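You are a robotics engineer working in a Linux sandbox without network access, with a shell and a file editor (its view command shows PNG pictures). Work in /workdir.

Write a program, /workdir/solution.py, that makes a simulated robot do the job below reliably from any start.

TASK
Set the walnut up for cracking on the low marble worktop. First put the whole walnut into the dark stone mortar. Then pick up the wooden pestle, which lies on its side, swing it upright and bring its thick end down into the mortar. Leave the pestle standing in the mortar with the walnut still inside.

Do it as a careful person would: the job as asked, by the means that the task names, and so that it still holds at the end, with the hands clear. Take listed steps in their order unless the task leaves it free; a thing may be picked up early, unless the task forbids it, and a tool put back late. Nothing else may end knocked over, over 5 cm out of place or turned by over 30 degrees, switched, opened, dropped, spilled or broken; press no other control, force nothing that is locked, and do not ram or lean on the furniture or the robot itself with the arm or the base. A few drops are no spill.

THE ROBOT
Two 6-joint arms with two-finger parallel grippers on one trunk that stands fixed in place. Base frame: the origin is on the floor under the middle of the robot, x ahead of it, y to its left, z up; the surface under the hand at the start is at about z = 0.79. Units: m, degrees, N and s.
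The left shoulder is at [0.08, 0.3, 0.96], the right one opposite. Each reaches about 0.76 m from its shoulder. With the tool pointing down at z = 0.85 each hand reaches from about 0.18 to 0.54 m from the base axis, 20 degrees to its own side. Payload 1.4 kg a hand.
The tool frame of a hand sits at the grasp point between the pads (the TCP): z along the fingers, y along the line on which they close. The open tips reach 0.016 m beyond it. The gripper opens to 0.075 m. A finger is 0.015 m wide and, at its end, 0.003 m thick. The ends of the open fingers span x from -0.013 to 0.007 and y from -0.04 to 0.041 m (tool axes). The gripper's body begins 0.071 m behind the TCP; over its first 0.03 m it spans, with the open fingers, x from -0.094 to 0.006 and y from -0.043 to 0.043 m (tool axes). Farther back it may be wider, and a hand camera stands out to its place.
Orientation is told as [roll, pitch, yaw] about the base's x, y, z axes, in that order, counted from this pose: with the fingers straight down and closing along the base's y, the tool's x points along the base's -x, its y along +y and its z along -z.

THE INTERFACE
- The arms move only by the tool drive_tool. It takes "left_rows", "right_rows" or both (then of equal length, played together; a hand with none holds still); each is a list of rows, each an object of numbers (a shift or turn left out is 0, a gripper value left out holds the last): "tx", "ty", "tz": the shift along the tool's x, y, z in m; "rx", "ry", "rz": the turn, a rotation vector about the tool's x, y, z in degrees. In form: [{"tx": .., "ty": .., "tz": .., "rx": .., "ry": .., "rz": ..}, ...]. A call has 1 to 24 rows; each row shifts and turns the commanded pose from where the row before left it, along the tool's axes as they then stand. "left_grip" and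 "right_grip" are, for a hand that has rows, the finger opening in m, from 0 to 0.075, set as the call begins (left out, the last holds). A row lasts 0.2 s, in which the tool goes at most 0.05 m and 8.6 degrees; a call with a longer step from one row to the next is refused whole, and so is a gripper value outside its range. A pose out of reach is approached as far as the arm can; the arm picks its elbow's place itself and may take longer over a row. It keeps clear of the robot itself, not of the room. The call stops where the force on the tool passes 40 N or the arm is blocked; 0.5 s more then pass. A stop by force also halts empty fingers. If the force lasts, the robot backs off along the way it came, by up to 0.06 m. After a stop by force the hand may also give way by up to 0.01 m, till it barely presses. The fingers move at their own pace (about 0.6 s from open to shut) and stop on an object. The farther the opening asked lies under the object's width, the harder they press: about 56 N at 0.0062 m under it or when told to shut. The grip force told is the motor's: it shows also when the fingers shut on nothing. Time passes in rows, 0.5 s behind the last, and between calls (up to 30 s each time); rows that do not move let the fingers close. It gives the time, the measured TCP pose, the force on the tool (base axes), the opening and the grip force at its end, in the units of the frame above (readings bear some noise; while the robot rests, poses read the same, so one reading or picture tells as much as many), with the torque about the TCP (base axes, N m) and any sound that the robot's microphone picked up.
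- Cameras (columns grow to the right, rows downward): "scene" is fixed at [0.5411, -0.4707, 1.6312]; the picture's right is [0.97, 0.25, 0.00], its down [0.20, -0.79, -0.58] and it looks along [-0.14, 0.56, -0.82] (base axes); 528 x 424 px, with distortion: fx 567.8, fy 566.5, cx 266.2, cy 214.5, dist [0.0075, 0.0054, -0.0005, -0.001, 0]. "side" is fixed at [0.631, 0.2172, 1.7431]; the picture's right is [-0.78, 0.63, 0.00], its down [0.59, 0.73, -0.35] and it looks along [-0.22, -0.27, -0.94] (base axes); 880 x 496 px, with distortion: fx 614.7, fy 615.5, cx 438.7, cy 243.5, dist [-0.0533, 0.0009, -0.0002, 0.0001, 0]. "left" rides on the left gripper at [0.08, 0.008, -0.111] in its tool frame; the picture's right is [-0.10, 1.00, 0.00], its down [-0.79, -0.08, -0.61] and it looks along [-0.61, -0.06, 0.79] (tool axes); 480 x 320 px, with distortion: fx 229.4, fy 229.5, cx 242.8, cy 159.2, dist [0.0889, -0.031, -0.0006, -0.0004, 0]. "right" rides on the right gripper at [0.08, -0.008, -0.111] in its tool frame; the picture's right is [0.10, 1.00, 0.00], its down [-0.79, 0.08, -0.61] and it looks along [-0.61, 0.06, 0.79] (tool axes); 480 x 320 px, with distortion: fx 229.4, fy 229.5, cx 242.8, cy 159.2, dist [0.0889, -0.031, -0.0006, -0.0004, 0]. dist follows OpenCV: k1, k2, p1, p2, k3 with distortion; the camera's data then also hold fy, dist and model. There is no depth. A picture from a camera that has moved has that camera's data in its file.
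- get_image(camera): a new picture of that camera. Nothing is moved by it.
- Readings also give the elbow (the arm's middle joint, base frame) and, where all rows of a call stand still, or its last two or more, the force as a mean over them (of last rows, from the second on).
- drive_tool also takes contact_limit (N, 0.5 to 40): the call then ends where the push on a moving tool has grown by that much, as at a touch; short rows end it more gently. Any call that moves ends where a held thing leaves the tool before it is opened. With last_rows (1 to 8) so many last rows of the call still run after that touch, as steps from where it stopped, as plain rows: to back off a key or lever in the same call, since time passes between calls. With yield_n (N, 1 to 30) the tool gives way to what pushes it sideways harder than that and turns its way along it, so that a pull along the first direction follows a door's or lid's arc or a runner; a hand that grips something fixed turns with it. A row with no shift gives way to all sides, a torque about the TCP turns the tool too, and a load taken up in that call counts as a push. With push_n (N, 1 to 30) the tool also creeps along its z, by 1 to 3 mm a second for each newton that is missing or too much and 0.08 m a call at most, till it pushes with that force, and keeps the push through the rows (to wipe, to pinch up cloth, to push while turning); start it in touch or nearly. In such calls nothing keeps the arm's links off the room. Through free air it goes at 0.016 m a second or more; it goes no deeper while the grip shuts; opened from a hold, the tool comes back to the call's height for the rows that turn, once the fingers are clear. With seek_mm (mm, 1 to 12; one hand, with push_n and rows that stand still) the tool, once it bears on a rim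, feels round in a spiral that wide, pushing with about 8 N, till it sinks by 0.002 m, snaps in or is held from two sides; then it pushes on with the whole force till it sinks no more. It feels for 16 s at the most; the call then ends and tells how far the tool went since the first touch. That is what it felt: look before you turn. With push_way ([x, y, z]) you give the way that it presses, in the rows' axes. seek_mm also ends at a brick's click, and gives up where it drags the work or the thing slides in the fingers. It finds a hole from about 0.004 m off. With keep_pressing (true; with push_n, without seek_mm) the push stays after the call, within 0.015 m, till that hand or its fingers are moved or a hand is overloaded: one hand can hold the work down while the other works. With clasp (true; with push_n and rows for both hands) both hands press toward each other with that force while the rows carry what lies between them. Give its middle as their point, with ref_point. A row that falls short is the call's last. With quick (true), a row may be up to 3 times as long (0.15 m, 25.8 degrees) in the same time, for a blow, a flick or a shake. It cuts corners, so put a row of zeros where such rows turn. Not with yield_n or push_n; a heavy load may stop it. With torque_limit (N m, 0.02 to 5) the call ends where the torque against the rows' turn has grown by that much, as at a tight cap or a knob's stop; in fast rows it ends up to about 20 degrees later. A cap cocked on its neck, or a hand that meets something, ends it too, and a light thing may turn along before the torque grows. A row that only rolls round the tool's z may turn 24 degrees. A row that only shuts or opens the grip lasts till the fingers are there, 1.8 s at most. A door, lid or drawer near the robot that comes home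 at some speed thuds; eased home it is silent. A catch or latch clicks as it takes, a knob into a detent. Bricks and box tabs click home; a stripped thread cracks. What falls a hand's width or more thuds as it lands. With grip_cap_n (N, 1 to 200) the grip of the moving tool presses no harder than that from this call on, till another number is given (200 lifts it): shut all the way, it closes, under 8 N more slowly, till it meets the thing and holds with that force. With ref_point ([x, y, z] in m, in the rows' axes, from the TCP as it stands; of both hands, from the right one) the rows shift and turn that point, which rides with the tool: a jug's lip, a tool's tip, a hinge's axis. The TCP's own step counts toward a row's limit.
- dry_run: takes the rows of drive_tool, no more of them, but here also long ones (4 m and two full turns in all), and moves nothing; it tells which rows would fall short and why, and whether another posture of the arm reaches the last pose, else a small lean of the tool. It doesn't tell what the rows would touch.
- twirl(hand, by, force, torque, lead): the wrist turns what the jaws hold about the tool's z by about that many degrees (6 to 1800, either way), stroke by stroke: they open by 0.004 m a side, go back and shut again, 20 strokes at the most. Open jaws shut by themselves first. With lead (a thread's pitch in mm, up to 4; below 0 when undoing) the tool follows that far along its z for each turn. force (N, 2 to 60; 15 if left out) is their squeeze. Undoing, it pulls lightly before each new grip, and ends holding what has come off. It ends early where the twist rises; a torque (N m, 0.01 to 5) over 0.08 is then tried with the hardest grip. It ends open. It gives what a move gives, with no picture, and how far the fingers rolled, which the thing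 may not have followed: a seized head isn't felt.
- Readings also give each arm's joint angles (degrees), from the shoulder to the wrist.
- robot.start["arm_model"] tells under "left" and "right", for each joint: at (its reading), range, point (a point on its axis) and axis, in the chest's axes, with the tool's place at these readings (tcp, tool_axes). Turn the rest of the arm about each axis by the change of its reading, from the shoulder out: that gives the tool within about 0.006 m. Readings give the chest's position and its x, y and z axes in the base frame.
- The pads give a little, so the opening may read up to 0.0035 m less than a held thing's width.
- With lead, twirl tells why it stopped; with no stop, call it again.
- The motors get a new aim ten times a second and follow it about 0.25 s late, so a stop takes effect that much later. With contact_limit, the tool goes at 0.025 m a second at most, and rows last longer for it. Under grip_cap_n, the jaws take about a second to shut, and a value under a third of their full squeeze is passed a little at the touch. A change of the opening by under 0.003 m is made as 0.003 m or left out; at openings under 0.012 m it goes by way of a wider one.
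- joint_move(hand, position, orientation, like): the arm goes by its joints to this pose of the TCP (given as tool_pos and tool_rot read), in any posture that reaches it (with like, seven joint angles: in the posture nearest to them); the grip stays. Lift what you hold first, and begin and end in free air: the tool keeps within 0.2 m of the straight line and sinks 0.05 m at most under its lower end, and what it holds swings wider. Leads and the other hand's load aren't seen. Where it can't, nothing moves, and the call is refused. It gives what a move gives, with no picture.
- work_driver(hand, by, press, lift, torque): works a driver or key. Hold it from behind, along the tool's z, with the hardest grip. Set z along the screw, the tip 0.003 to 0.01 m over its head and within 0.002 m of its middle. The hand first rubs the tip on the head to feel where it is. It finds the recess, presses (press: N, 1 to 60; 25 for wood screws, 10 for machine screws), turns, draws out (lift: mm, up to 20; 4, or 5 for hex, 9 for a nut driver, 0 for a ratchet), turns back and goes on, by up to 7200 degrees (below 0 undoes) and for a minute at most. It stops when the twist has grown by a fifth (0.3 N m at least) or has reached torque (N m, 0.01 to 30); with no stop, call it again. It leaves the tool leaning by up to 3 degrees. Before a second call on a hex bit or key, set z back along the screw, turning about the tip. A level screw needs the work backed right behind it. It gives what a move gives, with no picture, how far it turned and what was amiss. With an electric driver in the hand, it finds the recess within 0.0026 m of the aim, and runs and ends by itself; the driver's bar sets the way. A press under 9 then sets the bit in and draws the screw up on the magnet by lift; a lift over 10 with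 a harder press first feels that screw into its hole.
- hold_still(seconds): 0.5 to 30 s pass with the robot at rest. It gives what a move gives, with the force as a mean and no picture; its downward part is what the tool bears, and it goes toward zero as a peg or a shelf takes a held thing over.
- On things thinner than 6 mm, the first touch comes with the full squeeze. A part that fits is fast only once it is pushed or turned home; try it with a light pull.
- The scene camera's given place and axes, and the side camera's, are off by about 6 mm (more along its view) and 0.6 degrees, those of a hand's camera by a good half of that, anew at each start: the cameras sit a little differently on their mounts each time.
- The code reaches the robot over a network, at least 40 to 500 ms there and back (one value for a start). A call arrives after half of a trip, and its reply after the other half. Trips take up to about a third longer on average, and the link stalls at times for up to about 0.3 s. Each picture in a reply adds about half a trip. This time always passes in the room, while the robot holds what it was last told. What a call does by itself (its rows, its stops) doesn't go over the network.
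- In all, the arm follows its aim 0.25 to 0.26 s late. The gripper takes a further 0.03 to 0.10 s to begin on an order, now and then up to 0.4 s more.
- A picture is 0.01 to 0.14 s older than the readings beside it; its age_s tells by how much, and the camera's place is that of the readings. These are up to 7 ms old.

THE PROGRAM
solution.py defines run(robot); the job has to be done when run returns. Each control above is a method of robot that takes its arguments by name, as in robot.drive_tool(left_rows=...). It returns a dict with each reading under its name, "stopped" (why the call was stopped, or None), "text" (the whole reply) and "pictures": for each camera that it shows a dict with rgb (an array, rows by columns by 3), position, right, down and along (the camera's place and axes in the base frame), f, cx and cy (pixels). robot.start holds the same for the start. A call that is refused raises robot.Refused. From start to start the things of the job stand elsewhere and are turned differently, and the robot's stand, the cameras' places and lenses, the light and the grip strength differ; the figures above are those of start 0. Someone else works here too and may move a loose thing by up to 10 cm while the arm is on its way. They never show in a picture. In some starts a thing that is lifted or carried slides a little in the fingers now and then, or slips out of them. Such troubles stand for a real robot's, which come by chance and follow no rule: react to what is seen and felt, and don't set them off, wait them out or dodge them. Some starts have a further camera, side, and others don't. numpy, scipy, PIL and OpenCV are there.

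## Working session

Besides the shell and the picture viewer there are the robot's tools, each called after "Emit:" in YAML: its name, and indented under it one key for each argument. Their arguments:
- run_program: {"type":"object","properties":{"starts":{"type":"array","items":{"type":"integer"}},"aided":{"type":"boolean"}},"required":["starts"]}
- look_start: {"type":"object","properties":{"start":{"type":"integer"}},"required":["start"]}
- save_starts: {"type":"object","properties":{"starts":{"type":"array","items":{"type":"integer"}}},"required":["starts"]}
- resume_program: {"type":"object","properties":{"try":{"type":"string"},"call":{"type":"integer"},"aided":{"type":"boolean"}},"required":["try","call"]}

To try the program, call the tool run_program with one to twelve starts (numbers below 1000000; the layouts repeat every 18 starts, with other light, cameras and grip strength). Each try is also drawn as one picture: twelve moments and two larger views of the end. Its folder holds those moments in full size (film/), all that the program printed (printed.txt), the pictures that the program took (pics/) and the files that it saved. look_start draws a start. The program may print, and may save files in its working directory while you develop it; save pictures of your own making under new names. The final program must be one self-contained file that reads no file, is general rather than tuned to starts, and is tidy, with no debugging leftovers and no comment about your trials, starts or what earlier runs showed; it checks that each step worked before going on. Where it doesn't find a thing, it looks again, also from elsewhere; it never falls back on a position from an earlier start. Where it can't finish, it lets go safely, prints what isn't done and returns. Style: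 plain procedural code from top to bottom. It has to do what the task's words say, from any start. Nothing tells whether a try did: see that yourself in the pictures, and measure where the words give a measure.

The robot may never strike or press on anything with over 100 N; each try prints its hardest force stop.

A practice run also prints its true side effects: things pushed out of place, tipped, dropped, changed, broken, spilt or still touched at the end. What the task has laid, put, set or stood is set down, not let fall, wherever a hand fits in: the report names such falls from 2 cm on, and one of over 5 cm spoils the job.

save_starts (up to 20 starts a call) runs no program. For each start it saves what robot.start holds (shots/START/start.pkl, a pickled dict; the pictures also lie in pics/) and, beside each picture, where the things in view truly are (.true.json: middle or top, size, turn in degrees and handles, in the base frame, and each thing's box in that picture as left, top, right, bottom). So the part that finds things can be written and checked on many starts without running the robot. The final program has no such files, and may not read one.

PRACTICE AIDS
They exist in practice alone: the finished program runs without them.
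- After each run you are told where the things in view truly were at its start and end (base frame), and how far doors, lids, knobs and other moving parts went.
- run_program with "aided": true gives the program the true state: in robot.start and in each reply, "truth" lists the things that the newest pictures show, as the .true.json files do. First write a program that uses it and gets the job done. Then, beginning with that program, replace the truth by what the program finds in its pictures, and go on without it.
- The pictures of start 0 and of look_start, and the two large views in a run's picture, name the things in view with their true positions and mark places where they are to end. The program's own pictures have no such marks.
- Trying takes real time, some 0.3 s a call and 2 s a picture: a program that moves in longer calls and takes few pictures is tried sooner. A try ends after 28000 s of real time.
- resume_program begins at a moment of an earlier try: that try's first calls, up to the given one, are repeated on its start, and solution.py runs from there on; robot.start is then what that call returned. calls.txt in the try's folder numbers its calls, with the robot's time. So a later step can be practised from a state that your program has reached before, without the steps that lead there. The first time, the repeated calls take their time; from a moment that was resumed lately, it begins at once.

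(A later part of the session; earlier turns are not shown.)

```bash
cd /workdir && cat src/b_vision.py
```

```text
# ---------------------------------------------------------------- seeing

CELL = 0.004
GRID_X, GRID_Y = np.meshgrid(np.arange(0.20, 1.0, CELL), np.arange(-0.66, 0.52, CELL), indexing="ij")


def project(view, points):
    """Pixels of points, and their distance along the camera's view."""
    q = (np.asarray(points, float) - view.position) @ view.axes.T
    depth = np.maximum(q[..., 2], 1e-3)
    x, y = np.clip(q[..., 0] / depth, -1.6, 1.6), np.clip(q[..., 1] / depth, -1.6, 1.6)
    k1, k2, p1, p2, k3 = view.dist
    r2 = x * x + y * y
    near = np.minimum(r2, 2.0)
    gain = 1 + near * (k1 + near * (k2 + near * k3))
    u = x * gain + 2 * p1 * x * y + p2 * (r2 + 2 * x * x)
    v = y * gain + p1 * (r2 + 2 * y * y) + 2 * p2 * x * y
    return np.stack([view.f * u + view.cx, view.fy * v + view.cy], -1), q[..., 2]


def sample(image, pixels, outside=0.0):
    return map_coordinates(image, [pixels[..., 1], pixels[..., 0]], order=1, cval=outside)


def from_above(view, image, height):
    """A picture redrawn on the grid of the level plane at this height over the worktop."""
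    pixels, depth = project(view, np.stack([GRID_X, GRID_Y, np.full_like(GRID_X, TOP + height)], -1))
    return (sample(image, pixels) * (depth > 0.02)).astype(np.float32)


def fill_hull(mask, pixels):
    cv2.fillConvexPoly(mask, cv2.convexHull(np.round(pixels.reshape(-1, 2) * 8).astype(np.int32)), 1, shift=3)


def hide_robot(job, view):
    """Mark the pixels that the robot itself may cover."""
    hidden = np.zeros(view.rgb.shape[:2], np.uint8)
    for hand in HANDS:
        if hand == view.camera:
            pos, axes = tool_pose(job, hand)
            gap = finger_gap(job, hand)
            parts = [[finger_section(z, gap, side) for z in ends]
                     for side in (-1, 1) for ends in ((0.016, -0.025), (-0.025, -0.057))]
            parts.append([finger_section(z, gap, side) for side in (-1, 1) for z in (-0.054, -0.075)])
            for part in parts:
                fill_hull(hidden, project(view, pos + np.reshape(part, (-1, 3)) @ axes.T)[0])
            hidden = cv2.dilate(hidden, np.ones((7, 7), np.uint8))
        else:
            middles, radii = robot_balls(job, hand)
            pixels, depth = project(view, middles)
            for pixel, distance, radius in zip(pixels, depth, radii):
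                if distance > 0.08:
                    cv2.circle(hidden, (int(pixel[0]), int(pixel[1])), int(view.f * (0.8 * radius + 0.011) / distance), 1, -1)
    view.free = (1 - hidden).astype(np.float32)


def make_view(job, camera, picture):
    """A picture with its camera's data and maps of what is brown, dark or bare marble."""
    view = SimpleNamespace(
        camera=camera, rgb=np.asarray(picture["rgb"], np.float32), position=np.array(picture["position"], float),
        axes=np.array([picture["right"], picture["down"], picture["along"]], float),
        f=picture["f"], fy=picture.get("fy", picture["f"]), cx=picture["cx"], cy=picture["cy"],
        dist=np.r_[picture.get("dist", []), np.zeros(5)][:5], pivot=None)
    if camera in HANDS:
        view.pivot, axes = tool_pose(job, camera)
        view.position += axes @ job.camera_shift[camera]
    hide_robot(job, view)

    # The marble is grey: its colour gives the white balance and the level of light.
    smooth = cv2.GaussianBlur(view.rgb, (0, 0), 1.0)
    pixels, depth = project(view, np.stack([GRID_X, GRID_Y, np.full_like(GRID_X, TOP)], -1))
    worktop = (GRID_X > 0.39) & (GRID_X < 0.95) & (GRID_Y < 0.42) & (depth > 0.02) & (sample(view.free, pixels) > 0.99)
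    columns, rows = np.round(pixels[worktop]).astype(int).T
    colours = smooth[rows, columns] if len(rows) > 50 else smooth.reshape(-1, 3)[::7]
    marble = np.median(colours[colours.sum(1) >= np.percentile(colours.sum(1), 40)], axis=0) + 1e-3
    red, green, blue = np.moveaxis(smooth / marble, -1, 0)
    view.balanced = cv2.GaussianBlur(view.rgb, (0, 0), 0.7) / marble
    view.light = (red + green + blue) / 3
    redness = (red - green) / (3 * view.light + 0.12)
    warmth = (red - blue) / (3 * view.light + 0.12)
    view.red = np.clip((redness - 0.10) / 0.04, 0, 1)
    view.brown = np.clip((redness - 0.042) / 0.03, 0, 1) * np.clip((warmth - 0.08) / 0.05, 0, 1)
    view.dark = np.clip((0.56 - view.light) / 0.2, 0, 1) * (1 - view.brown)
    view.marble = np.clip((0.11 - np.abs(warmth)) / 0.05, 0, 1) * np.clip((view.light - 0.22) / 0.12, 0, 1)
    if camera not in HANDS:
        job.bare |= from_above(view, view.marble * view.free, 0.0) > 0.7
    return view


def look(job, camera):
    return make_view(job, camera, job.robot.get_image(camera=camera)["pictures"][camera])


def silhouette(view, thing):
    mask = np.zeros(view.free.shape, np.uint8)
    pixels, depth = project(view, surface_rings(thing, 24))
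    for k in range(len(pixels) - 1):
        if depth[k:k + 2].min() > 0.01:
            fill_hull(mask, pixels[k:k + 2])
    return mask


def outline_points(view, thing):
    """Points of a thing's surface that make its outline in the picture, with the outward normals there."""
    rings = surface_rings(thing, 72 if thing.name == "mortar" else 36)
    pixels, depth = project(view, rings)
    if depth.min() < 0.015:
        keep = depth.min(1) > 0.015
        rings, pixels = rings[keep], pixels[keep]
    if len(rings) < 2:
        return np.zeros((0, 3)), np.zeros((0, 2)), np.zeros((0, 2))
    flat = pixels.reshape(-1, 2)
    zoom = 480 / np.ptp(flat, axis=0).max()
    corner = flat.min(0) - 4 / zoom
    canvas = np.zeros((492, 492), np.uint8)
    for k in range(len(pixels) - 1):
        fill_hull(canvas, (pixels[k:k + 2] - corner) * zoom)
    contour = max(cv2.findContours(canvas, cv2.RETR_EXTERNAL, cv2.CHAIN_APPROX_NONE)[0], key=len)[:, 0] / zoom + corner
    tangent = unit(np.roll(contour, -8, 0) - np.roll(contour, 8, 0))
    step = max(1, len(contour) // 140)
    contour, normals = contour[::step], np.c_[-tangent[::step, 1], tangent[::step, 0]]
    return rings.reshape(-1, 3)[cKDTree(flat).query(contour)[1]], contour, normals


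def find_edges(view, name, contour, normals, reach, free):
    """Along each normal, the offset of the best edge from the thing's colour to its background."""
    offsets = np.linspace(-reach - 1, reach + 1, int(min(4 * reach + 5, 61)))
    spots = contour[:, None] + offsets[:, None] * normals[:, None]
    red, green, blue = np.moveaxis(view.balanced, -1, 0)
    feature = (green + blue) / 2 if name == "mortar" else blue - 0.6 * red
    if name == "pestle":
        feature = feature - 0.12 * view.brown
    width = max(1.0, offsets[1] - offsets[0])
    across = width * normals[:, None]
    rise = sample(feature, spots + across, np.nan) - sample(feature, spots - across, np.nan)
    inner = sample(view.brown, spots - 2.5 * across)
    rise = rise * (1 - inner if name == "mortar" else 0.25 + 0.75 * inner)
    usable = np.isfinite(rise) & (sample(free, spots + 2 * across) > 0.99) & (sample(free, spots - 2 * across) > 0.99)
    rise = np.where(usable, rise, 0.0)
    best = np.clip((rise * np.exp(-0.3 * (offsets / reach) ** 2)).argmax(1), 1, len(offsets) - 2)
    before, peak, after = (rise[np.arange(len(best)), best + k] for k in (-1, 0, 1))
    between = np.clip(0.5 * (before - after) / np.minimum(before - 2 * peak + after, -1e-6), -0.5, 0.5)
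    visible = usable[:, len(offsets) // 2]
    return offsets[best] + between * (offsets[1] - offsets[0]), np.clip(peak / 0.06, 0, 1) * visible, visible


def fit_outline(view, guess, shift_spread, turn_spread, search, cover=()):
    """Move a thing's model until its outline lies on the picture's edges.

    The spreads tell how far it may be shifted and turned, as 3 x 3 matrices whose columns are
    one standard deviation each.  It turns about the view's pivot, or else about its middle.
    """
    free = view.free.copy()
    for other in cover:
        free[cv2.dilate(silhouette(view, other), np.ones((5, 5), np.uint8)) > 0] = 0
    pivot = guess.middle if view.pivot is None else view.pivot
    spread = np.zeros((6, 6))
    spread[:3, :3], spread[3:, 3:] = shift_spread, np.radians(turn_spread)

    def placed(state):
        change = spread @ state
        rotation = Rotation.from_rotvec(change[3:])
        tilt = Rotation.from_rotvec(change[3:] * [1, 1, 0]) if view.pivot is not None else rotation
        return pivot + tilt.apply(guess.middle + change[:3] - pivot), rotation

    state, thing = np.zeros(6), guess
    per_metre = view.f / max(np.linalg.norm(guess.middle - view.position), 0.05)
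    close = max(1.2, 0.0015 * per_metre)
    for share in (1, 1, 0.6, 0.4, 0.2, 0.1, 0, 0):
        middle, rotation = placed(state)
        thing = thing_at(guess.name, middle, rotation.apply(guess.axis))
        points, contour, normals = outline_points(view, thing)
        if len(points) == 0:
            return thing
        reach = max(2 * close, share * search * per_metre)
        offset, strength, visible = find_edges(view, guess.name, contour, normals, reach, free)
        local = rotation.inv().apply(points - middle)
        slopes = []
        for nudge in np.eye(6) * 0.01:
            moved, turned = placed(state + nudge)
            slopes.append(((project(view, moved + turned.apply(local))[0] - project(view, points)[0]) * normals).sum(1) / 0.01)
        slopes, step = np.array(slopes).T, np.zeros(6)
        for scale in (reach, reach / 2, reach / 3, reach / 4):
            weight = strength / (1 + ((offset - slopes @ step) / scale) ** 2) ** 2 / (2 * max(close, reach / 4)) ** 2
            step = np.linalg.solve(slopes.T @ (slopes * weight[:, None]) + np.eye(6), slopes.T @ (weight * offset) - state)
        state = state + step
    agree = strength * (np.abs(offset) < close)
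    thing.seen = visible.mean()
    thing.quality = agree.sum() / max(visible.sum(), 0.3 * len(visible))
    mask = silhouette(view, thing)
    margin = np.ones((2 * int(0.008 * per_metre) + 1,) * 2, np.uint8)
    inside, around = mask * free, (cv2.dilate(mask, margin) - mask) * free
    if guess.name == "mortar":
        thing.filled = (inside * (1 - view.brown)).sum() / max(inside.sum(), 1)
    else:
        thing.filled = (inside * view.brown).sum() / max(inside.sum() + (around * view.brown).sum(), 1)
    rim = contour + normals * max(3.0, 0.005 * per_metre)
    thing.apart = (sample(view.marble, rim) * visible).sum() / max(visible.sum(), 1)
    thing.strain = np.linalg.norm(state)  #dev
    return thing


def fit_resting(view, guess, search, cover=()):
    """Fit a thing that stands on the worktop; a hand's camera may be tilted from where it is read."""
    tilt = 0.3 if view.pivot is None else 3.0
    yaw = {"mortar": 0.01, "pestle": 15.0, "walnut": 60.0}[guess.name]
    return fit_outline(view, guess, np.diag([0.03, 0.03, 0.004]), np.diag([tilt, tilt, yaw]), search, cover)


def share_under(evidence, free, kernel):
    """How much of a template's visible part shows the evidence, at every cell of the grid."""
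    kernel = kernel.astype(np.float32) / kernel.sum()
    seen = cv2.filter2D(free, -1, kernel, borderType=cv2.BORDER_CONSTANT)
    return cv2.filter2D(evidence, -1, kernel, borderType=cv2.BORDER_CONSTANT) / np.maximum(seen, 0.5)


def candidates(view, name, allowed, cover):
    """The places on the worktop where the colours best match a thing's template."""
    free = view.free.copy()
    for other in cover:
        free[silhouette(view, other) > 0] = 0
    dx, dy = np.mgrid[-30:31, -30:31] * CELL
    radius = np.hypot(dx, dy)
    colour = (view.dark if name == "mortar" else view.brown) * free
    if name == "mortar":
        layers = [(from_above(view, colour, h), from_above(view, free, h), r) for h, r in MORTAR[[0, 4, 6]]]
        scores = [sum(share_under(e, f, radius < r) - share_under(e, f, np.abs(radius - r - 0.014) < 0.008)
                      for e, f, r in layers) / 2]
        yaws = [0.0]
    else:
        evidence, seen = from_above(view, colour, 0.016), from_above(view, free, 0.016)
        if name == "walnut":
            templates, yaws = [(radius < 0.014, np.abs(radius - 0.032) < 0.007)], [0.0]
        else:
            templates, yaws = [], np.arange(0, 180, 7.5)
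            for c, s, _ in heading(yaws):
                off = np.hypot(np.maximum(np.abs(c * dx + s * dy) - 0.083, 0), c * dy - s * dx)
                templates.append((off < 0.011, np.abs(off - 0.029) < 0.007))
        scores = [share_under(evidence, seen, core) - 1.5 * share_under(evidence, seen, halo) for core, halo in templates]
    scores = np.array(scores)
    best, found = np.where(allowed, scores.max(0), 0), []
    while len(found) < 4 and best.max() > 0.2:
        cell = np.unravel_index(best.argmax(), best.shape)
        found.append((GRID_X[cell], GRID_Y[cell], yaws[scores[:, cell[0], cell[1]].argmax()]))
        best[np.hypot(GRID_X - GRID_X[cell], GRID_Y - GRID_Y[cell]) < 0.04] = 0
    return found


def certainty(fit):
    return fit.quality * fit.filled ** 2 * fit.apart * fit.seen ** 0.5


def find_in_view(view, name, near=None, within=0.2, cover=()):
    """Find a thing that rests on the worktop in one picture; None if it does not show."""
    allowed = (GRID_X > 0.27) & (GRID_X < 0.92) & (GRID_Y > -0.58) & (GRID_Y < 0.45)
    if near is not None:
        allowed &= np.hypot(GRID_X - near[0], GRID_Y - near[1]) < within
    fits = []
    for x, y, yaw in candidates(view, name, allowed, cover):
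        for flip in {"mortar": (0,), "walnut": (0, 90), "pestle": (0, 180)}[name]:
            fit = fit_resting(view, resting(name, x, y, yaw + flip), 0.012 if name == "walnut" else 0.02, cover)
            DEBUG_FITS.append(fit)  #dev
            if fit.quality > 0.45 and fit.seen > 0.3 and fit.filled > 0.6 and fit.apart > 0.45:
                fits.append(fit)
    return max(fits, key=certainty, default=None)
DEBUG_FITS=[]  #dev


def find_walnut_in_mortar(view, mortar, cover=()):
    """The walnut on the mortar's floor, seen through its opening; None if it does not show."""
    tilt = Rotation.align_vectors([mortar.axis], [UP])[0]
    opening = np.zeros(view.free.shape, np.uint8)
    ring = along_axis(mortar, MORTAR[-1, 0]) + tilt.apply(0.053 * heading(np.arange(0, 360, 10)))
    fill_hull(opening, project(view, ring)[0])
    for thing in cover:
        opening[cv2.dilate(silhouette(view, thing), np.ones((5, 5), np.uint8)) > 0] = 0
    rows, columns = np.nonzero(opening * view.free)
    x, y = combinations(*[np.arange(-0.021, 0.022, 0.003)] * 2)
    shifts = np.c_[x, y, np.zeros_like(x)][np.hypot(x, y) < 0.022]
    pixels, depth = project(view, along_axis(mortar, FLOOR - TOP + REST_HEIGHT["walnut"]) + shifts)
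    radius = 0.016 * view.f / depth
    disc = np.hypot(columns - pixels[:, :1], rows - pixels[:, 1:]) < radius[:, None]
    red = view.red[rows, columns]
    shared = disc @ red
    overlap = shared / np.maximum(disc.sum(1) + red.sum() - shared, 1)
    best = overlap.argmax()
    walnut = thing_at("walnut", shifts[best], heading(0.0))
    walnut.quality, walnut.seen = overlap[best], shared[best] / (np.pi * radius[best] ** 2)
    return walnut if walnut.quality > 0.35 and walnut.seen > 0.08 else None


def poses_in_mortar():
    """Ways in which the pestle can rest in the mortar or across its rim: its thick end, from the floor's middle, and its axis."""
    side, lean, aside = combinations(range(0, 360, 6), range(2, 60, 3), (-0.012, 0, 0.012))
    height = np.interp(lean, (38, 58), (0, 0.04))
    ahead = np.minimum(0.055 - 0.012 / np.cos(np.radians(lean)) - (RIM - FLOOR - height) * np.tan(np.radians(lean)), 0.02)
    across = combinations(range(0, 360, 10), [90], np.arange(-0.04, 0.041, 0.01), [RIM - FLOOR + 0.014], np.arange(-0.13, -0.04, 0.015))
    side, lean, aside, height, ahead = np.c_[[side, lean, aside, height, ahead], across]
    return ahead[:, None] * heading(side) + aside[:, None] * heading(side + 90) + height[:, None] * UP, leaning(lean, heading(side))


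def find_pestle_in_mortar(views, mortar):
    """The pestle as it rests in or on the mortar; None if it does not show there."""
    foot, axis = poses_in_mortar()
    foot = foot + (FLOOR - TOP - MIDDLE["mortar"]) * UP
    line = foot[:, None] + np.linspace(0.02, 0.187, 14)[:, None] * axis[:, None]
    evidence, weight = np.zeros((2, 2, len(foot)))
    for view in views:
        seen = mortar.sightings[view.camera]
        ray = unit(seen.middle - view.position)
        below_rim = np.maximum(MORTAR[-1, 0] - MIDDLE["mortar"] - line[..., 2:], 0)
        shows = (below_rim[..., 0] == 0) | (np.linalg.norm((line + below_rim * ray / ray[2])[..., :2], axis=-1) < 0.05)
        across = unit(np.cross(axis, ray))[:, None]
        beyond = line[:, -1:] + 0.008 * axis[:, None] + 0.014 * np.cross(ray, across)
        halo = np.concatenate([line[:, -5::2] + 0.021 * across, line[:, -5::2] - 0.021 * across, beyond, beyond], 1)
        middle, left, right, halo = (project(view, seen.middle + points)[0] for points in (line, line + 0.006 * across, line - 0.006 * across, halo))
        brown = cv2.GaussianBlur(view.brown, (0, 0), 1.0)
        match = (sample(brown, left) + sample(brown, right)) / 2 - 0.6 * sample(brown, halo).mean(1, keepdims=True)
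        shows = shows * sample(view.free, middle)
        for part, counted in enumerate((shows, shows * sample(silhouette(view, seen).astype(np.float32), middle))):
            evidence[part] += (match * counted).sum(1)
            weight[part] += counted.sum(1)
    score = evidence / np.maximum(weight, [[6], [2]])
    best = (score[0] + 0.3 * score[1]).argmax()
    pestle = thing_at("pestle", mortar.middle + foot[best] + MIDDLE["pestle"] * axis[best], axis[best])
    pestle.quality, pestle.in_mortar = score[:, best].min(), True
    SHOW("standing? %s" % score[:, best].round(2), pestle)  #dev
    return pestle if pestle.quality > 0.55 else None


def finger_outline(gap):
    """Points on the fingers' edges as the hand's camera sees them, and the edges' directions, in tool axes."""
    points, directions = [], []
    for side in (-1, 1):
        corners = (FINGER_EDGE + [0, gap / 2, 0]) * [1, side, 1]
        for a, b, count in zip(corners[:-1], corners[1:], (8, 12, 5, 6, 10)):
            points += [a + (b - a) * (k + 0.5) / count for k in range(count)]
            directions += [unit(b - a) * side] * count
    return np.array(points), np.array(directions)


def calibrate_camera(job, view):
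    """Find how far a hand's camera sits from its given place, from where the fingers show."""
    pos, axes = tool_pose(job, view.camera)
    points, directions = finger_outline(finger_gap(job, view.camera))
    points = pos + points @ axes.T
    tangents = unit(project(view, points + 0.001 * directions @ axes.T)[0] - project(view, points)[0])
    normals = np.c_[-tangents[:, 1], tangents[:, 0]]
    light = np.log(view.balanced.mean(-1) + 0.05)
    shift = np.zeros(3)
    for step, count, blur in ((0.0012, 11, 1.5), (0.0005, 4, 0.8), (0.0002, 3, 0.4)):
        smooth = cv2.GaussianBlur(light, (0, 0), blur)
        steps = np.arange(-count, count + 1) * step
        shifts = shift + combinations(steps, steps, 2.2 * steps).T @ view.axes
        pixels = project(view, points - shifts[:, None])[0]
        rise = sample(smooth, pixels + blur * 2 * normals) - sample(smooth, pixels - blur * 2 * normals)
        scores = np.tanh(np.maximum(rise, -0.5 * rise) / 0.4).mean(1)
        shift = shifts[scores.argmax()]
    return axes.T @ shift, scores.max()
```

```bash
cd /workdir && cat src/c_plan.py src/d_move.py
```

```text
# ---------------------------------------------------------------- choosing poses

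def room_around(job, points, ignore=(), worktop=True):
    """Distance from points to the worktop, its surroundings and the things on it."""
    x, y, z = np.moveaxis(points, -1, 0)
    room = np.minimum(np.maximum(0.41 - y, z - TOP - 0.13), np.minimum(0.95 - x, np.maximum(x - 0.13, z - 1.0)))
    if worktop:
        room = np.minimum(room, z - TOP)
    for name, thing in job.things.items():
        if name in ignore:
            continue
        if name == "mortar":
            room = np.minimum(room, mortar_distance(thing, points))
        elif name == "pestle":
            room = np.minimum(room, pestle_distance(thing, points))
        else:
            room = np.minimum(room, np.linalg.norm(points - thing.middle, axis=-1) - MIDDLE["walnut"])
    return room


def hand_room(job, hand, pos, axes, gap, ignore=(), tips_may_touch=False):
    """The least room that the hand and its arm have in each of these poses."""
    points, radii = hand_balls(hand, gap)
    placed = pos[..., None, :] + points @ np.swapaxes(axes, -1, -2)
    room = room_around(job, placed, ignore, worktop=False) - radii
    above = placed[..., 2] - TOP - radii
    room = np.minimum(room, np.where(tips_may_touch & (points[:, 2] > -0.035), 1.0, above)).min(-1)
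    _, _, links, link_radii = forward(job.arms[hand], inverse(job.arms[hand], pos, axes)[0])
    room = np.minimum(room, (room_around(job, links[..., 7:, :], ignore) - link_radii[7:]).min(-1))
    idle, idle_radii = robot_balls(job, other(hand))
    mine = np.concatenate([links, placed[..., ::3, :]], -2)
    apart = cKDTree(idle).query(mine)
    return np.minimum(room, (apart[0] - idle_radii[apart[1]] - np.r_[link_radii, radii[::3]]).min(-1) - 0.015)


def spare_reach(job, hand, pos, axes):
    return inverse(job.arms[hand], pos, axes)[1]


def bearing(job, hand, point):
    x, y = (point - job.arms[hand].base)[:2]
    return np.degrees(np.arctan2(y, x))


def raised(job, hand, pos, axes, height):
    """Poses lifted by the shoulder alone, which keeps them within reach."""
    joints = inverse(job.arms[hand], pos, axes)[0]
    joints[..., 1] -= np.degrees(height / np.linalg.norm(pos - job.arms[hand].base, axis=-1))
    return forward(job.arms[hand], joints)[:2]


def plan_view(job, hand, point, distance, steepness=90):
    """A pose above the mortar's height from which the hand's camera sees this point, at most so far off the vertical."""
    rolls, sideways = ((0,), (0,)) if steepness == 90 else ((0, -60, 60, -105, 105), (0, -0.45, 0.45))
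    swing, pitch, far, roll, side = combinations((-30, -15, 0, 15, 30), range(0, 71, 5), distance + np.array([0, 0.03, 0.06, 0.1]), rolls, sideways)
    axes = aim(bearing(job, hand, point) + swing, pitch, roll)
    ray = np.einsum("nij,nj->ni", axes, unit(np.c_[np.full_like(side, -0.38), side, np.full_like(side, 0.92)]))
    pos = point - far[:, None] * ray - axes @ [0.08, 0, -0.111]
    cost = pitch + np.abs(swing) + np.abs(roll) / 2 + 20 * np.abs(side) + 300 * far
    good = (spare_reach(job, hand, pos, axes) > 6) & (pos[:, 2] > RIM + 0.03) & (-ray[:, 2] > np.cos(np.radians(steepness)))
    pos, axes, cost = pos[good], axes[good], cost[good]
    good = hand_room(job, hand, pos, axes, OPEN) > 0.025
    if not good.any():
        raise Trouble("the %s hand finds no place to look from" % hand)
    best = np.where(good, cost, np.inf).argmin()
    return pos[best], axes[best]


def grasp_position(point, axes):
    """Where the tool goes to take this point of a thing between its pads, the tips clear of the worktop."""
    tips = np.array(finger_section(0.015, 0.05, 1) + finger_section(0.015, 0.05, -1))
    pos = point - axes @ PAD
    lowest = pos[..., 2] + (tips @ np.swapaxes(axes, -1, -2))[..., 2].min(-1)
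    short = np.maximum(point[..., 2] - 0.0125 - lowest, 0) * (point[..., 2] < TOP + 0.04)
    return pos - (short / np.maximum(-axes[..., 2, 2], 0.5))[..., None] * axes[..., 2]


def approach_way(axes):
    """The way along which the open hand backs off from a grasp: rearwards and up, between its fingers' planes."""
    return unit(UP - axes[..., 1] * axes[..., 2:, 1] - axes[..., 2])


def rate_grasps(job, hand, name, points, axes):
    """Score grasps by their reach and their room on the way in; those that are not possible get minus infinity."""
    pos = grasp_position(points, axes)
    spare, room = np.inf, np.inf
    for back in (0.0, 0.025, 0.05):
        there = pos + back * approach_way(axes)
        spare = np.minimum(spare, spare_reach(job, hand, there, axes))
        room = np.minimum(room, hand_room(job, hand, there, axes, OPENING[name], ignore=(name,), tips_may_touch=True))
    return np.where((spare > 3) & (room > 0.004), np.minimum(spare, 12) / 12 + np.minimum(room, 0.025) / 0.012, -np.inf)


def plan_walnut_grasp(job, hand):
    """The best grasp of the walnut, as (score, place on the walnut, tool axes)."""
    walnut = job.things["walnut"]
    swing, pitch, roll = combinations(range(-90, 91, 15), range(0, 61, 5), range(-90, 91, 15))
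    axes = aim(bearing(job, hand, walnut.middle) + swing, pitch, roll)
    axes = axes[(np.abs(axes[:, 2, 1]) < 0.14) & (axes[:, 2, 0] < 0.3)]
    score = rate_grasps(job, hand, "walnut", walnut.middle, axes)
    twist = np.abs(inverse(job.arms[hand], walnut.middle, axes)[0][:, 4:]).sum(-1)
    score -= 2.0 * (1 + axes[:, 2, 2]) + 3 * np.abs(axes[:, 2, 1]) + twist / 300 + 0.2 * np.abs(axes[:, :, 1] @ walnut.axis)
    return score.max(), MIDDLE["walnut"], axes[score.argmax()]


def plan_walnut_release(job, hand, grip):
    """The pose that brings the walnut, held at grip in the tool, deepest into the mortar, and its height there."""
    mortar = job.things["mortar"]
    azimuth = bearing(job, hand, mortar.middle)
    pitch, ahead, height = combinations(range(15, 86, 5), np.arange(-0.025, 0.021, 0.005), np.arange(FLOOR + 0.02, RIM + 0.025, 0.004))
    axes = aim(azimuth, pitch)
    walnut = np.c_[np.tile(mortar.middle[:2], (len(pitch), 1)), height] + ahead[:, None] * heading(azimuth)
    pos = walnut - axes @ grip
    room = hand_room(job, hand, pos, axes, 0.042)
    good = (mortar_distance(mortar, walnut) > 0.02) & (spare_reach(job, hand, pos, axes) > 3) & (room > 0.006)
    best = np.where(good, height - 0.7 * np.minimum(room, 0.012) + 0.1 * np.abs(ahead), np.inf).argmin()
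    DBG[:] = [float(x) for x in (pitch[best], ahead[best].round(3), room[best].round(3))]  #dev
    return pos[best], axes[best], height[best] if good.any() else np.inf


def holding(load, foot, axis, fingers):
    """Tool poses that hold a load with its lower end at foot and along axis, the fingers pointing as near as may be."""
    ahead = unit(UP - load.axis * load.axis[2])
    own = np.stack([load.axis, ahead, np.cross(load.axis, ahead)], -1)
    fingers = unit(fingers - axis * (fingers * axis).sum(-1, keepdims=True))
    axis = np.broadcast_to(axis, fingers.shape)
    axes = np.stack([axis, fingers, np.cross(axis, fingers)], -1) @ own.T
    return foot - axes @ along_axis(load, 0.0), axes


def pestle_in_hand(place, tilt):
    """The pestle in tool axes, held at this place with the fingers tilted towards its thin end."""
    axis = leaning(90.0 - tilt, heading(180.0))
    return thing_at("pestle", PAD - (place - MIDDLE["pestle"]) * axis, axis)


def stand_pose(job, load, azimuth, side, stage):
    """The tool's pose at a stage of the pestle's way in, the fingers towards azimuth and the foot towards side."""
    offset, height, lean = stage
    foot = np.r_[job.things["mortar"].middle[:2], FLOOR + height] + offset * heading(side)
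    return holding(load, foot, leaning(lean, heading(side)), heading(azimuth))


def plan_stand(job, hand, load, avoid=np.zeros(3)):
    """How best to stand the held pestle in the mortar, its foot away from avoid: (score, azimuth, side)."""
    towards = bearing(job, hand, job.things["mortar"].middle)
    swing, side = combinations(range(-60, 61, 15), range(-180, 180, 30))
    poses = [stand_pose(job, load, towards + swing, towards + side, stage) for stage in (OVER, AT_WALL, DOWN, LEANED)]
    pos, axes = poses[-1]
    spare, room = np.inf, np.inf
    for pos, axes in poses + [(pos + 0.06 * approach_way(axes), axes)]:
        spare = np.minimum(spare, spare_reach(job, hand, pos, axes))
        room = np.minimum(room, hand_room(job, hand, pos, axes, 0.05, ignore=("pestle", "walnut")))
    score = np.minimum(spare, 20) / 16 + np.minimum(room, 0.025) / 0.012 - np.abs(swing) / 150 - heading(towards + side) @ avoid
    score = np.where((spare > 3) & (room > 0.004), score + 0.2 * np.abs(heading(side - swing)[:, 1]), -np.inf)
    best = score.argmax()
    DBG[:] = [float(x) for x in (swing[best], side[best], spare[best].round(), room[best].round(3))]  #dev
    return score[best], towards + swing[best], towards + side[best]


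def pestle_grasps(job, hand, places):
    """The possible grasps of the pestle, the best first, as (score, place on the pestle, tool axes)."""
    pestle = job.things["pestle"]
    if pestle.in_mortar:
        place, tilt, swing = combinations(places, range(-30, 31, 10), range(-60, 61, 20))
        fingers = heading(bearing(job, hand, pestle.middle) + swing)
        axes = np.array([holding(pestle_in_hand(*hold), pestle.middle, pestle.axis, way)[1] for *hold, way in zip(place, tilt, fingers)])
    else:
        place, flip, tilt = combinations(places, (0, 180), range(-10, 51, 5))
        axes = aim(np.degrees(np.arctan2(pestle.axis[1], pestle.axis[0])) + flip, tilt)
    score = rate_grasps(job, hand, "pestle", along_axis(pestle, place), axes) - np.abs(tilt) / 60
    return [(score[k], place[k], axes[k]) for k in np.argsort(-score) if score[k] > -np.inf]


def plan_pestle_grasp(job, hand):
    """The grasp from which the pestle is best stood in the mortar, as (score, place on the pestle, tool axes)."""
    pestle, best = job.things["pestle"], (-np.inf, None, None)
    for score, place, axes in pestle_grasps(job, hand, (0.14, 0.16) if pestle.in_mortar else (WAIST, 0.14))[:16]:
        load = in_tool(pestle, grasp_position(along_axis(pestle, place), axes), axes)
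        score += plan_stand(job, hand, load)[0] - 15 * (place - WAIST)
        if score > best[0]:
            best = (score, place, axes)
    return best


def plan_rest(job, hand, load, taker):
    """The tool's pose for laying its load on bare worktop, where the taker can grasp it from straight above."""
    x, y, yaw = combinations(np.arange(0.42, 0.59, 0.02), np.arange(-0.22, 0.35, 0.02), range(-180, 180, 15))
    place = WAIST if load.name == "pestle" else MIDDLE["walnut"]
    point = np.c_[x, y, np.full_like(x, TOP + 0.0155)]
    axis = unit(heading(yaw) - 0.03 * UP)
    line = point[:, None] + (np.linspace(0, 2 * MIDDLE[load.name], 8) - place)[:, None] * axis[:, None]
    pos, axes = holding(load, line[:, 0], axis, -UP)
    good = (line[..., 0].min(1) > 0.40) & (room_around(job, line, worktop=False).min(1) > 0.05)
    good &= (spare_reach(job, hand, pos, axes) > 3) & (spare_reach(job, taker, point, aim(yaw, 20)) > 3)
    point, yaw, line, pos, axes = point[good], yaw[good], line[good], pos[good], axes[good]
    bare = cv2.blur(job.bare.astype(np.float32), (21, 21))
    cells = (line[..., 1::-1] - [GRID_Y[0, 0], GRID_X[0, 0]]) / CELL
    again = np.max([rate_grasps(job, taker, load.name, point, aim(yaw, tilt)) - (tilt + 5) / 20 for tilt in (-5, 3, 20)], 0)
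    here, here_axes = tool_pose(job, hand)
    score = rate_grasps(job, hand, load.name, pos + axes @ PAD, axes) + again + 2 * sample(bare, cells).min(1)
    score -= 2 * np.linalg.norm(pos - here, axis=-1) + 0.3 * (1 - axes[:, :, 1] @ here_axes[:, 1])
    if not np.isfinite(score).any():
        raise Trouble("there is no free place for the %s" % load.name)
    best = score.argmax()
    DBG[:] = [point[best].round(2).tolist(), float(yaw[best]), again[best].round(2), sample(bare, cells).min(1)[best].round(2)]  #dev
    return pos[best], axes[best]
DBG = []  #dev


# ---------------------------------------------------------------- moving

def rows_through(pos, axes, poses, step, swing):
    """Rows that lead the tool from a pose through the given poses."""
    rows = []
    for next_pos, next_axes in poses:
        rotation = Rotation.from_matrix(axes.T @ next_axes).as_rotvec(degrees=True)
        count = int(max(1, np.ceil(np.linalg.norm(next_pos - pos) / step), np.ceil(np.linalg.norm(rotation) / swing)))
        for _ in range(count):
            values = np.r_[axes.T @ (next_pos - pos) / count, rotation / count]
            rows.append(dict(zip(("tx", "ty", "tz", "rx", "ry", "rz"), map(float, values))))
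            axes = axes @ Rotation.from_rotvec(rotation / count, degrees=True).as_matrix()
        pos = next_pos
    return rows


def drive(job, hand, rows, **options):
    """Play rows with one hand, and check that nothing stopped it and that it still has its load."""
    for first in range(0, len(rows), 24):
        job.reading = job.robot.drive_tool(**{hand + "_rows": rows[first:first + 24]}, **options)
        TRACE(job, hand, rows[first:first + 24], options)  #dev
        if hand in job.loads and finger_gap(job, hand) < 0.012:
            raise Trouble("the %s slipped out of the %s hand" % (job.loads.pop(hand).name, hand))
        if job.reading["stopped"]:
            raise Trouble("the %s hand was stopped (%s)" % (hand, job.reading["stopped"]))


def move(job, hand, pos, axes, step=0.01):
    """Move the tool straight to a pose."""
    drive(job, hand, rows_through(*tool_pose(job, hand), [(pos, axes)], step, 4.0))


def settle(job, hand, pos, axes, within):
    """Make up for what the soft joints have left undone of a move in free air."""
    for _ in range(2):
        here, here_axes = tool_pose(job, hand)
        if np.linalg.norm(here - pos) > within or Rotation.from_matrix(here_axes.T @ axes).magnitude() > 0.05:
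            move(job, hand, pos, axes)


def press_down(job, hand, rows, shift=np.zeros(3)):
    """Sink until the load bears lightly on something, and slide it by shift meanwhile."""
    pos, axes = tool_pose(job, hand)
    slide = rows_through(pos, axes, [(pos + shift, axes)], 0.0015, 1.0)
    drive(job, hand, slide + [{}] * (rows - len(slide)), push_n=3, push_way=list(map(float, axes.T @ -UP)))


def set_fingers(job, hand, gap, force=200):
    drive(job, hand, [{}] * 4, **{hand + "_grip": float(np.clip(gap, 0, OPEN))}, grip_cap_n=force)


def path_room(job, hand, joints):
    """At each point of a path, the room that the hand, its arm and its load have, and their height over the worktop."""
    pos, axes, _, _ = forward(job.arms[hand], joints)
    room = hand_room(job, hand, pos, axes, finger_gap(job, hand))
    points, radii = hand_balls(hand, finger_gap(job, hand))
    if hand in job.loads:
        load = job.loads[hand]
        line = along_axis(load, np.linspace(0.015, 2 * MIDDLE[load.name] - 0.015, 9))
        room = np.minimum(room, (room_around(job, pos[:, None] + line @ np.swapaxes(axes, 1, 2)) - 0.018).min(-1))
        points, radii = np.vstack([points, line]), np.r_[radii, np.full(len(line), 0.018)]
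    return room, pos[:, 2] + (axes[:, 2] @ points.T - radii).min(-1) - TOP


def travel(job, hand, pos, axes):
    """Go to a pose by way of the joints, over whatever stands between."""
    arm = job.arms[hand]
    here, here_axes = tool_pose(job, hand)
    start, goal = inverse(arm, here, here_axes)[0], inverse(arm, pos, axes)[0]
    start[1:] = np.clip(start[1:], arm.ranges[:, 0] + 2, arm.ranges[:, 1] - 2)
    end_room, end_height = path_room(job, hand, np.array([start, goal]))
    options = []
    for lifts in sorted(itertools.product((0, 4, 9, 16, 26), repeat=2), key=sum):
        corners = [start, start - [0, lifts[0], 0, 0, 0, 0], goal - [0, lifts[1], 0, 0, 0, 0], goal]
        path = [start]
        for a, b in zip(corners[:-1], corners[1:]):
            count = int(np.ceil(np.max(np.abs(b - a) / [3, 3, 4, 5, 5, 6])))
            path += [a + (b - a) * (k + 1) / count for k in range(count)]
        places, turns, _, _ = forward(arm, np.array(path))
        room, height = path_room(job, hand, np.array(path))
        away = np.linalg.norm(places[:, None] - [here, pos], axis=-1)
        tight = np.max(np.minimum((end_room + 0.15 * away).min(1), 0.03) - 0.004 - room)
        low = np.max(np.minimum((end_height + 0.4 * away).min(1), RIM + 0.015 - TOP) - 0.01 - height)
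        options.append((max(tight, 0) + 0.2 * max(low, 0), tight, list(zip(places[1:], turns[1:]))))
        if options[-1][0] == 0:
            break
    _, tight, poses = min(options, key=lambda option: option[0])
    NOTE("  travel", len(options), round(tight, 3), end_room.round(3))  #dev
    if tight > 0.02:
        raise Trouble("there is no free way for the %s hand" % hand)
    drive(job, hand, rows_through(here, here_axes, poses, 0.045, 8.0))
    settle(job, hand, pos, axes, within=0.012)


def park(job, hand):
    """Take a hand out of the way and out of the cameras' view of the work."""
    pos, axes = job.homes[hand]
    if np.linalg.norm(tool_pose(job, hand)[0] - pos) > 0.1:
        travel(job, hand, *raised(job, hand, pos, axes, 0.06))
```

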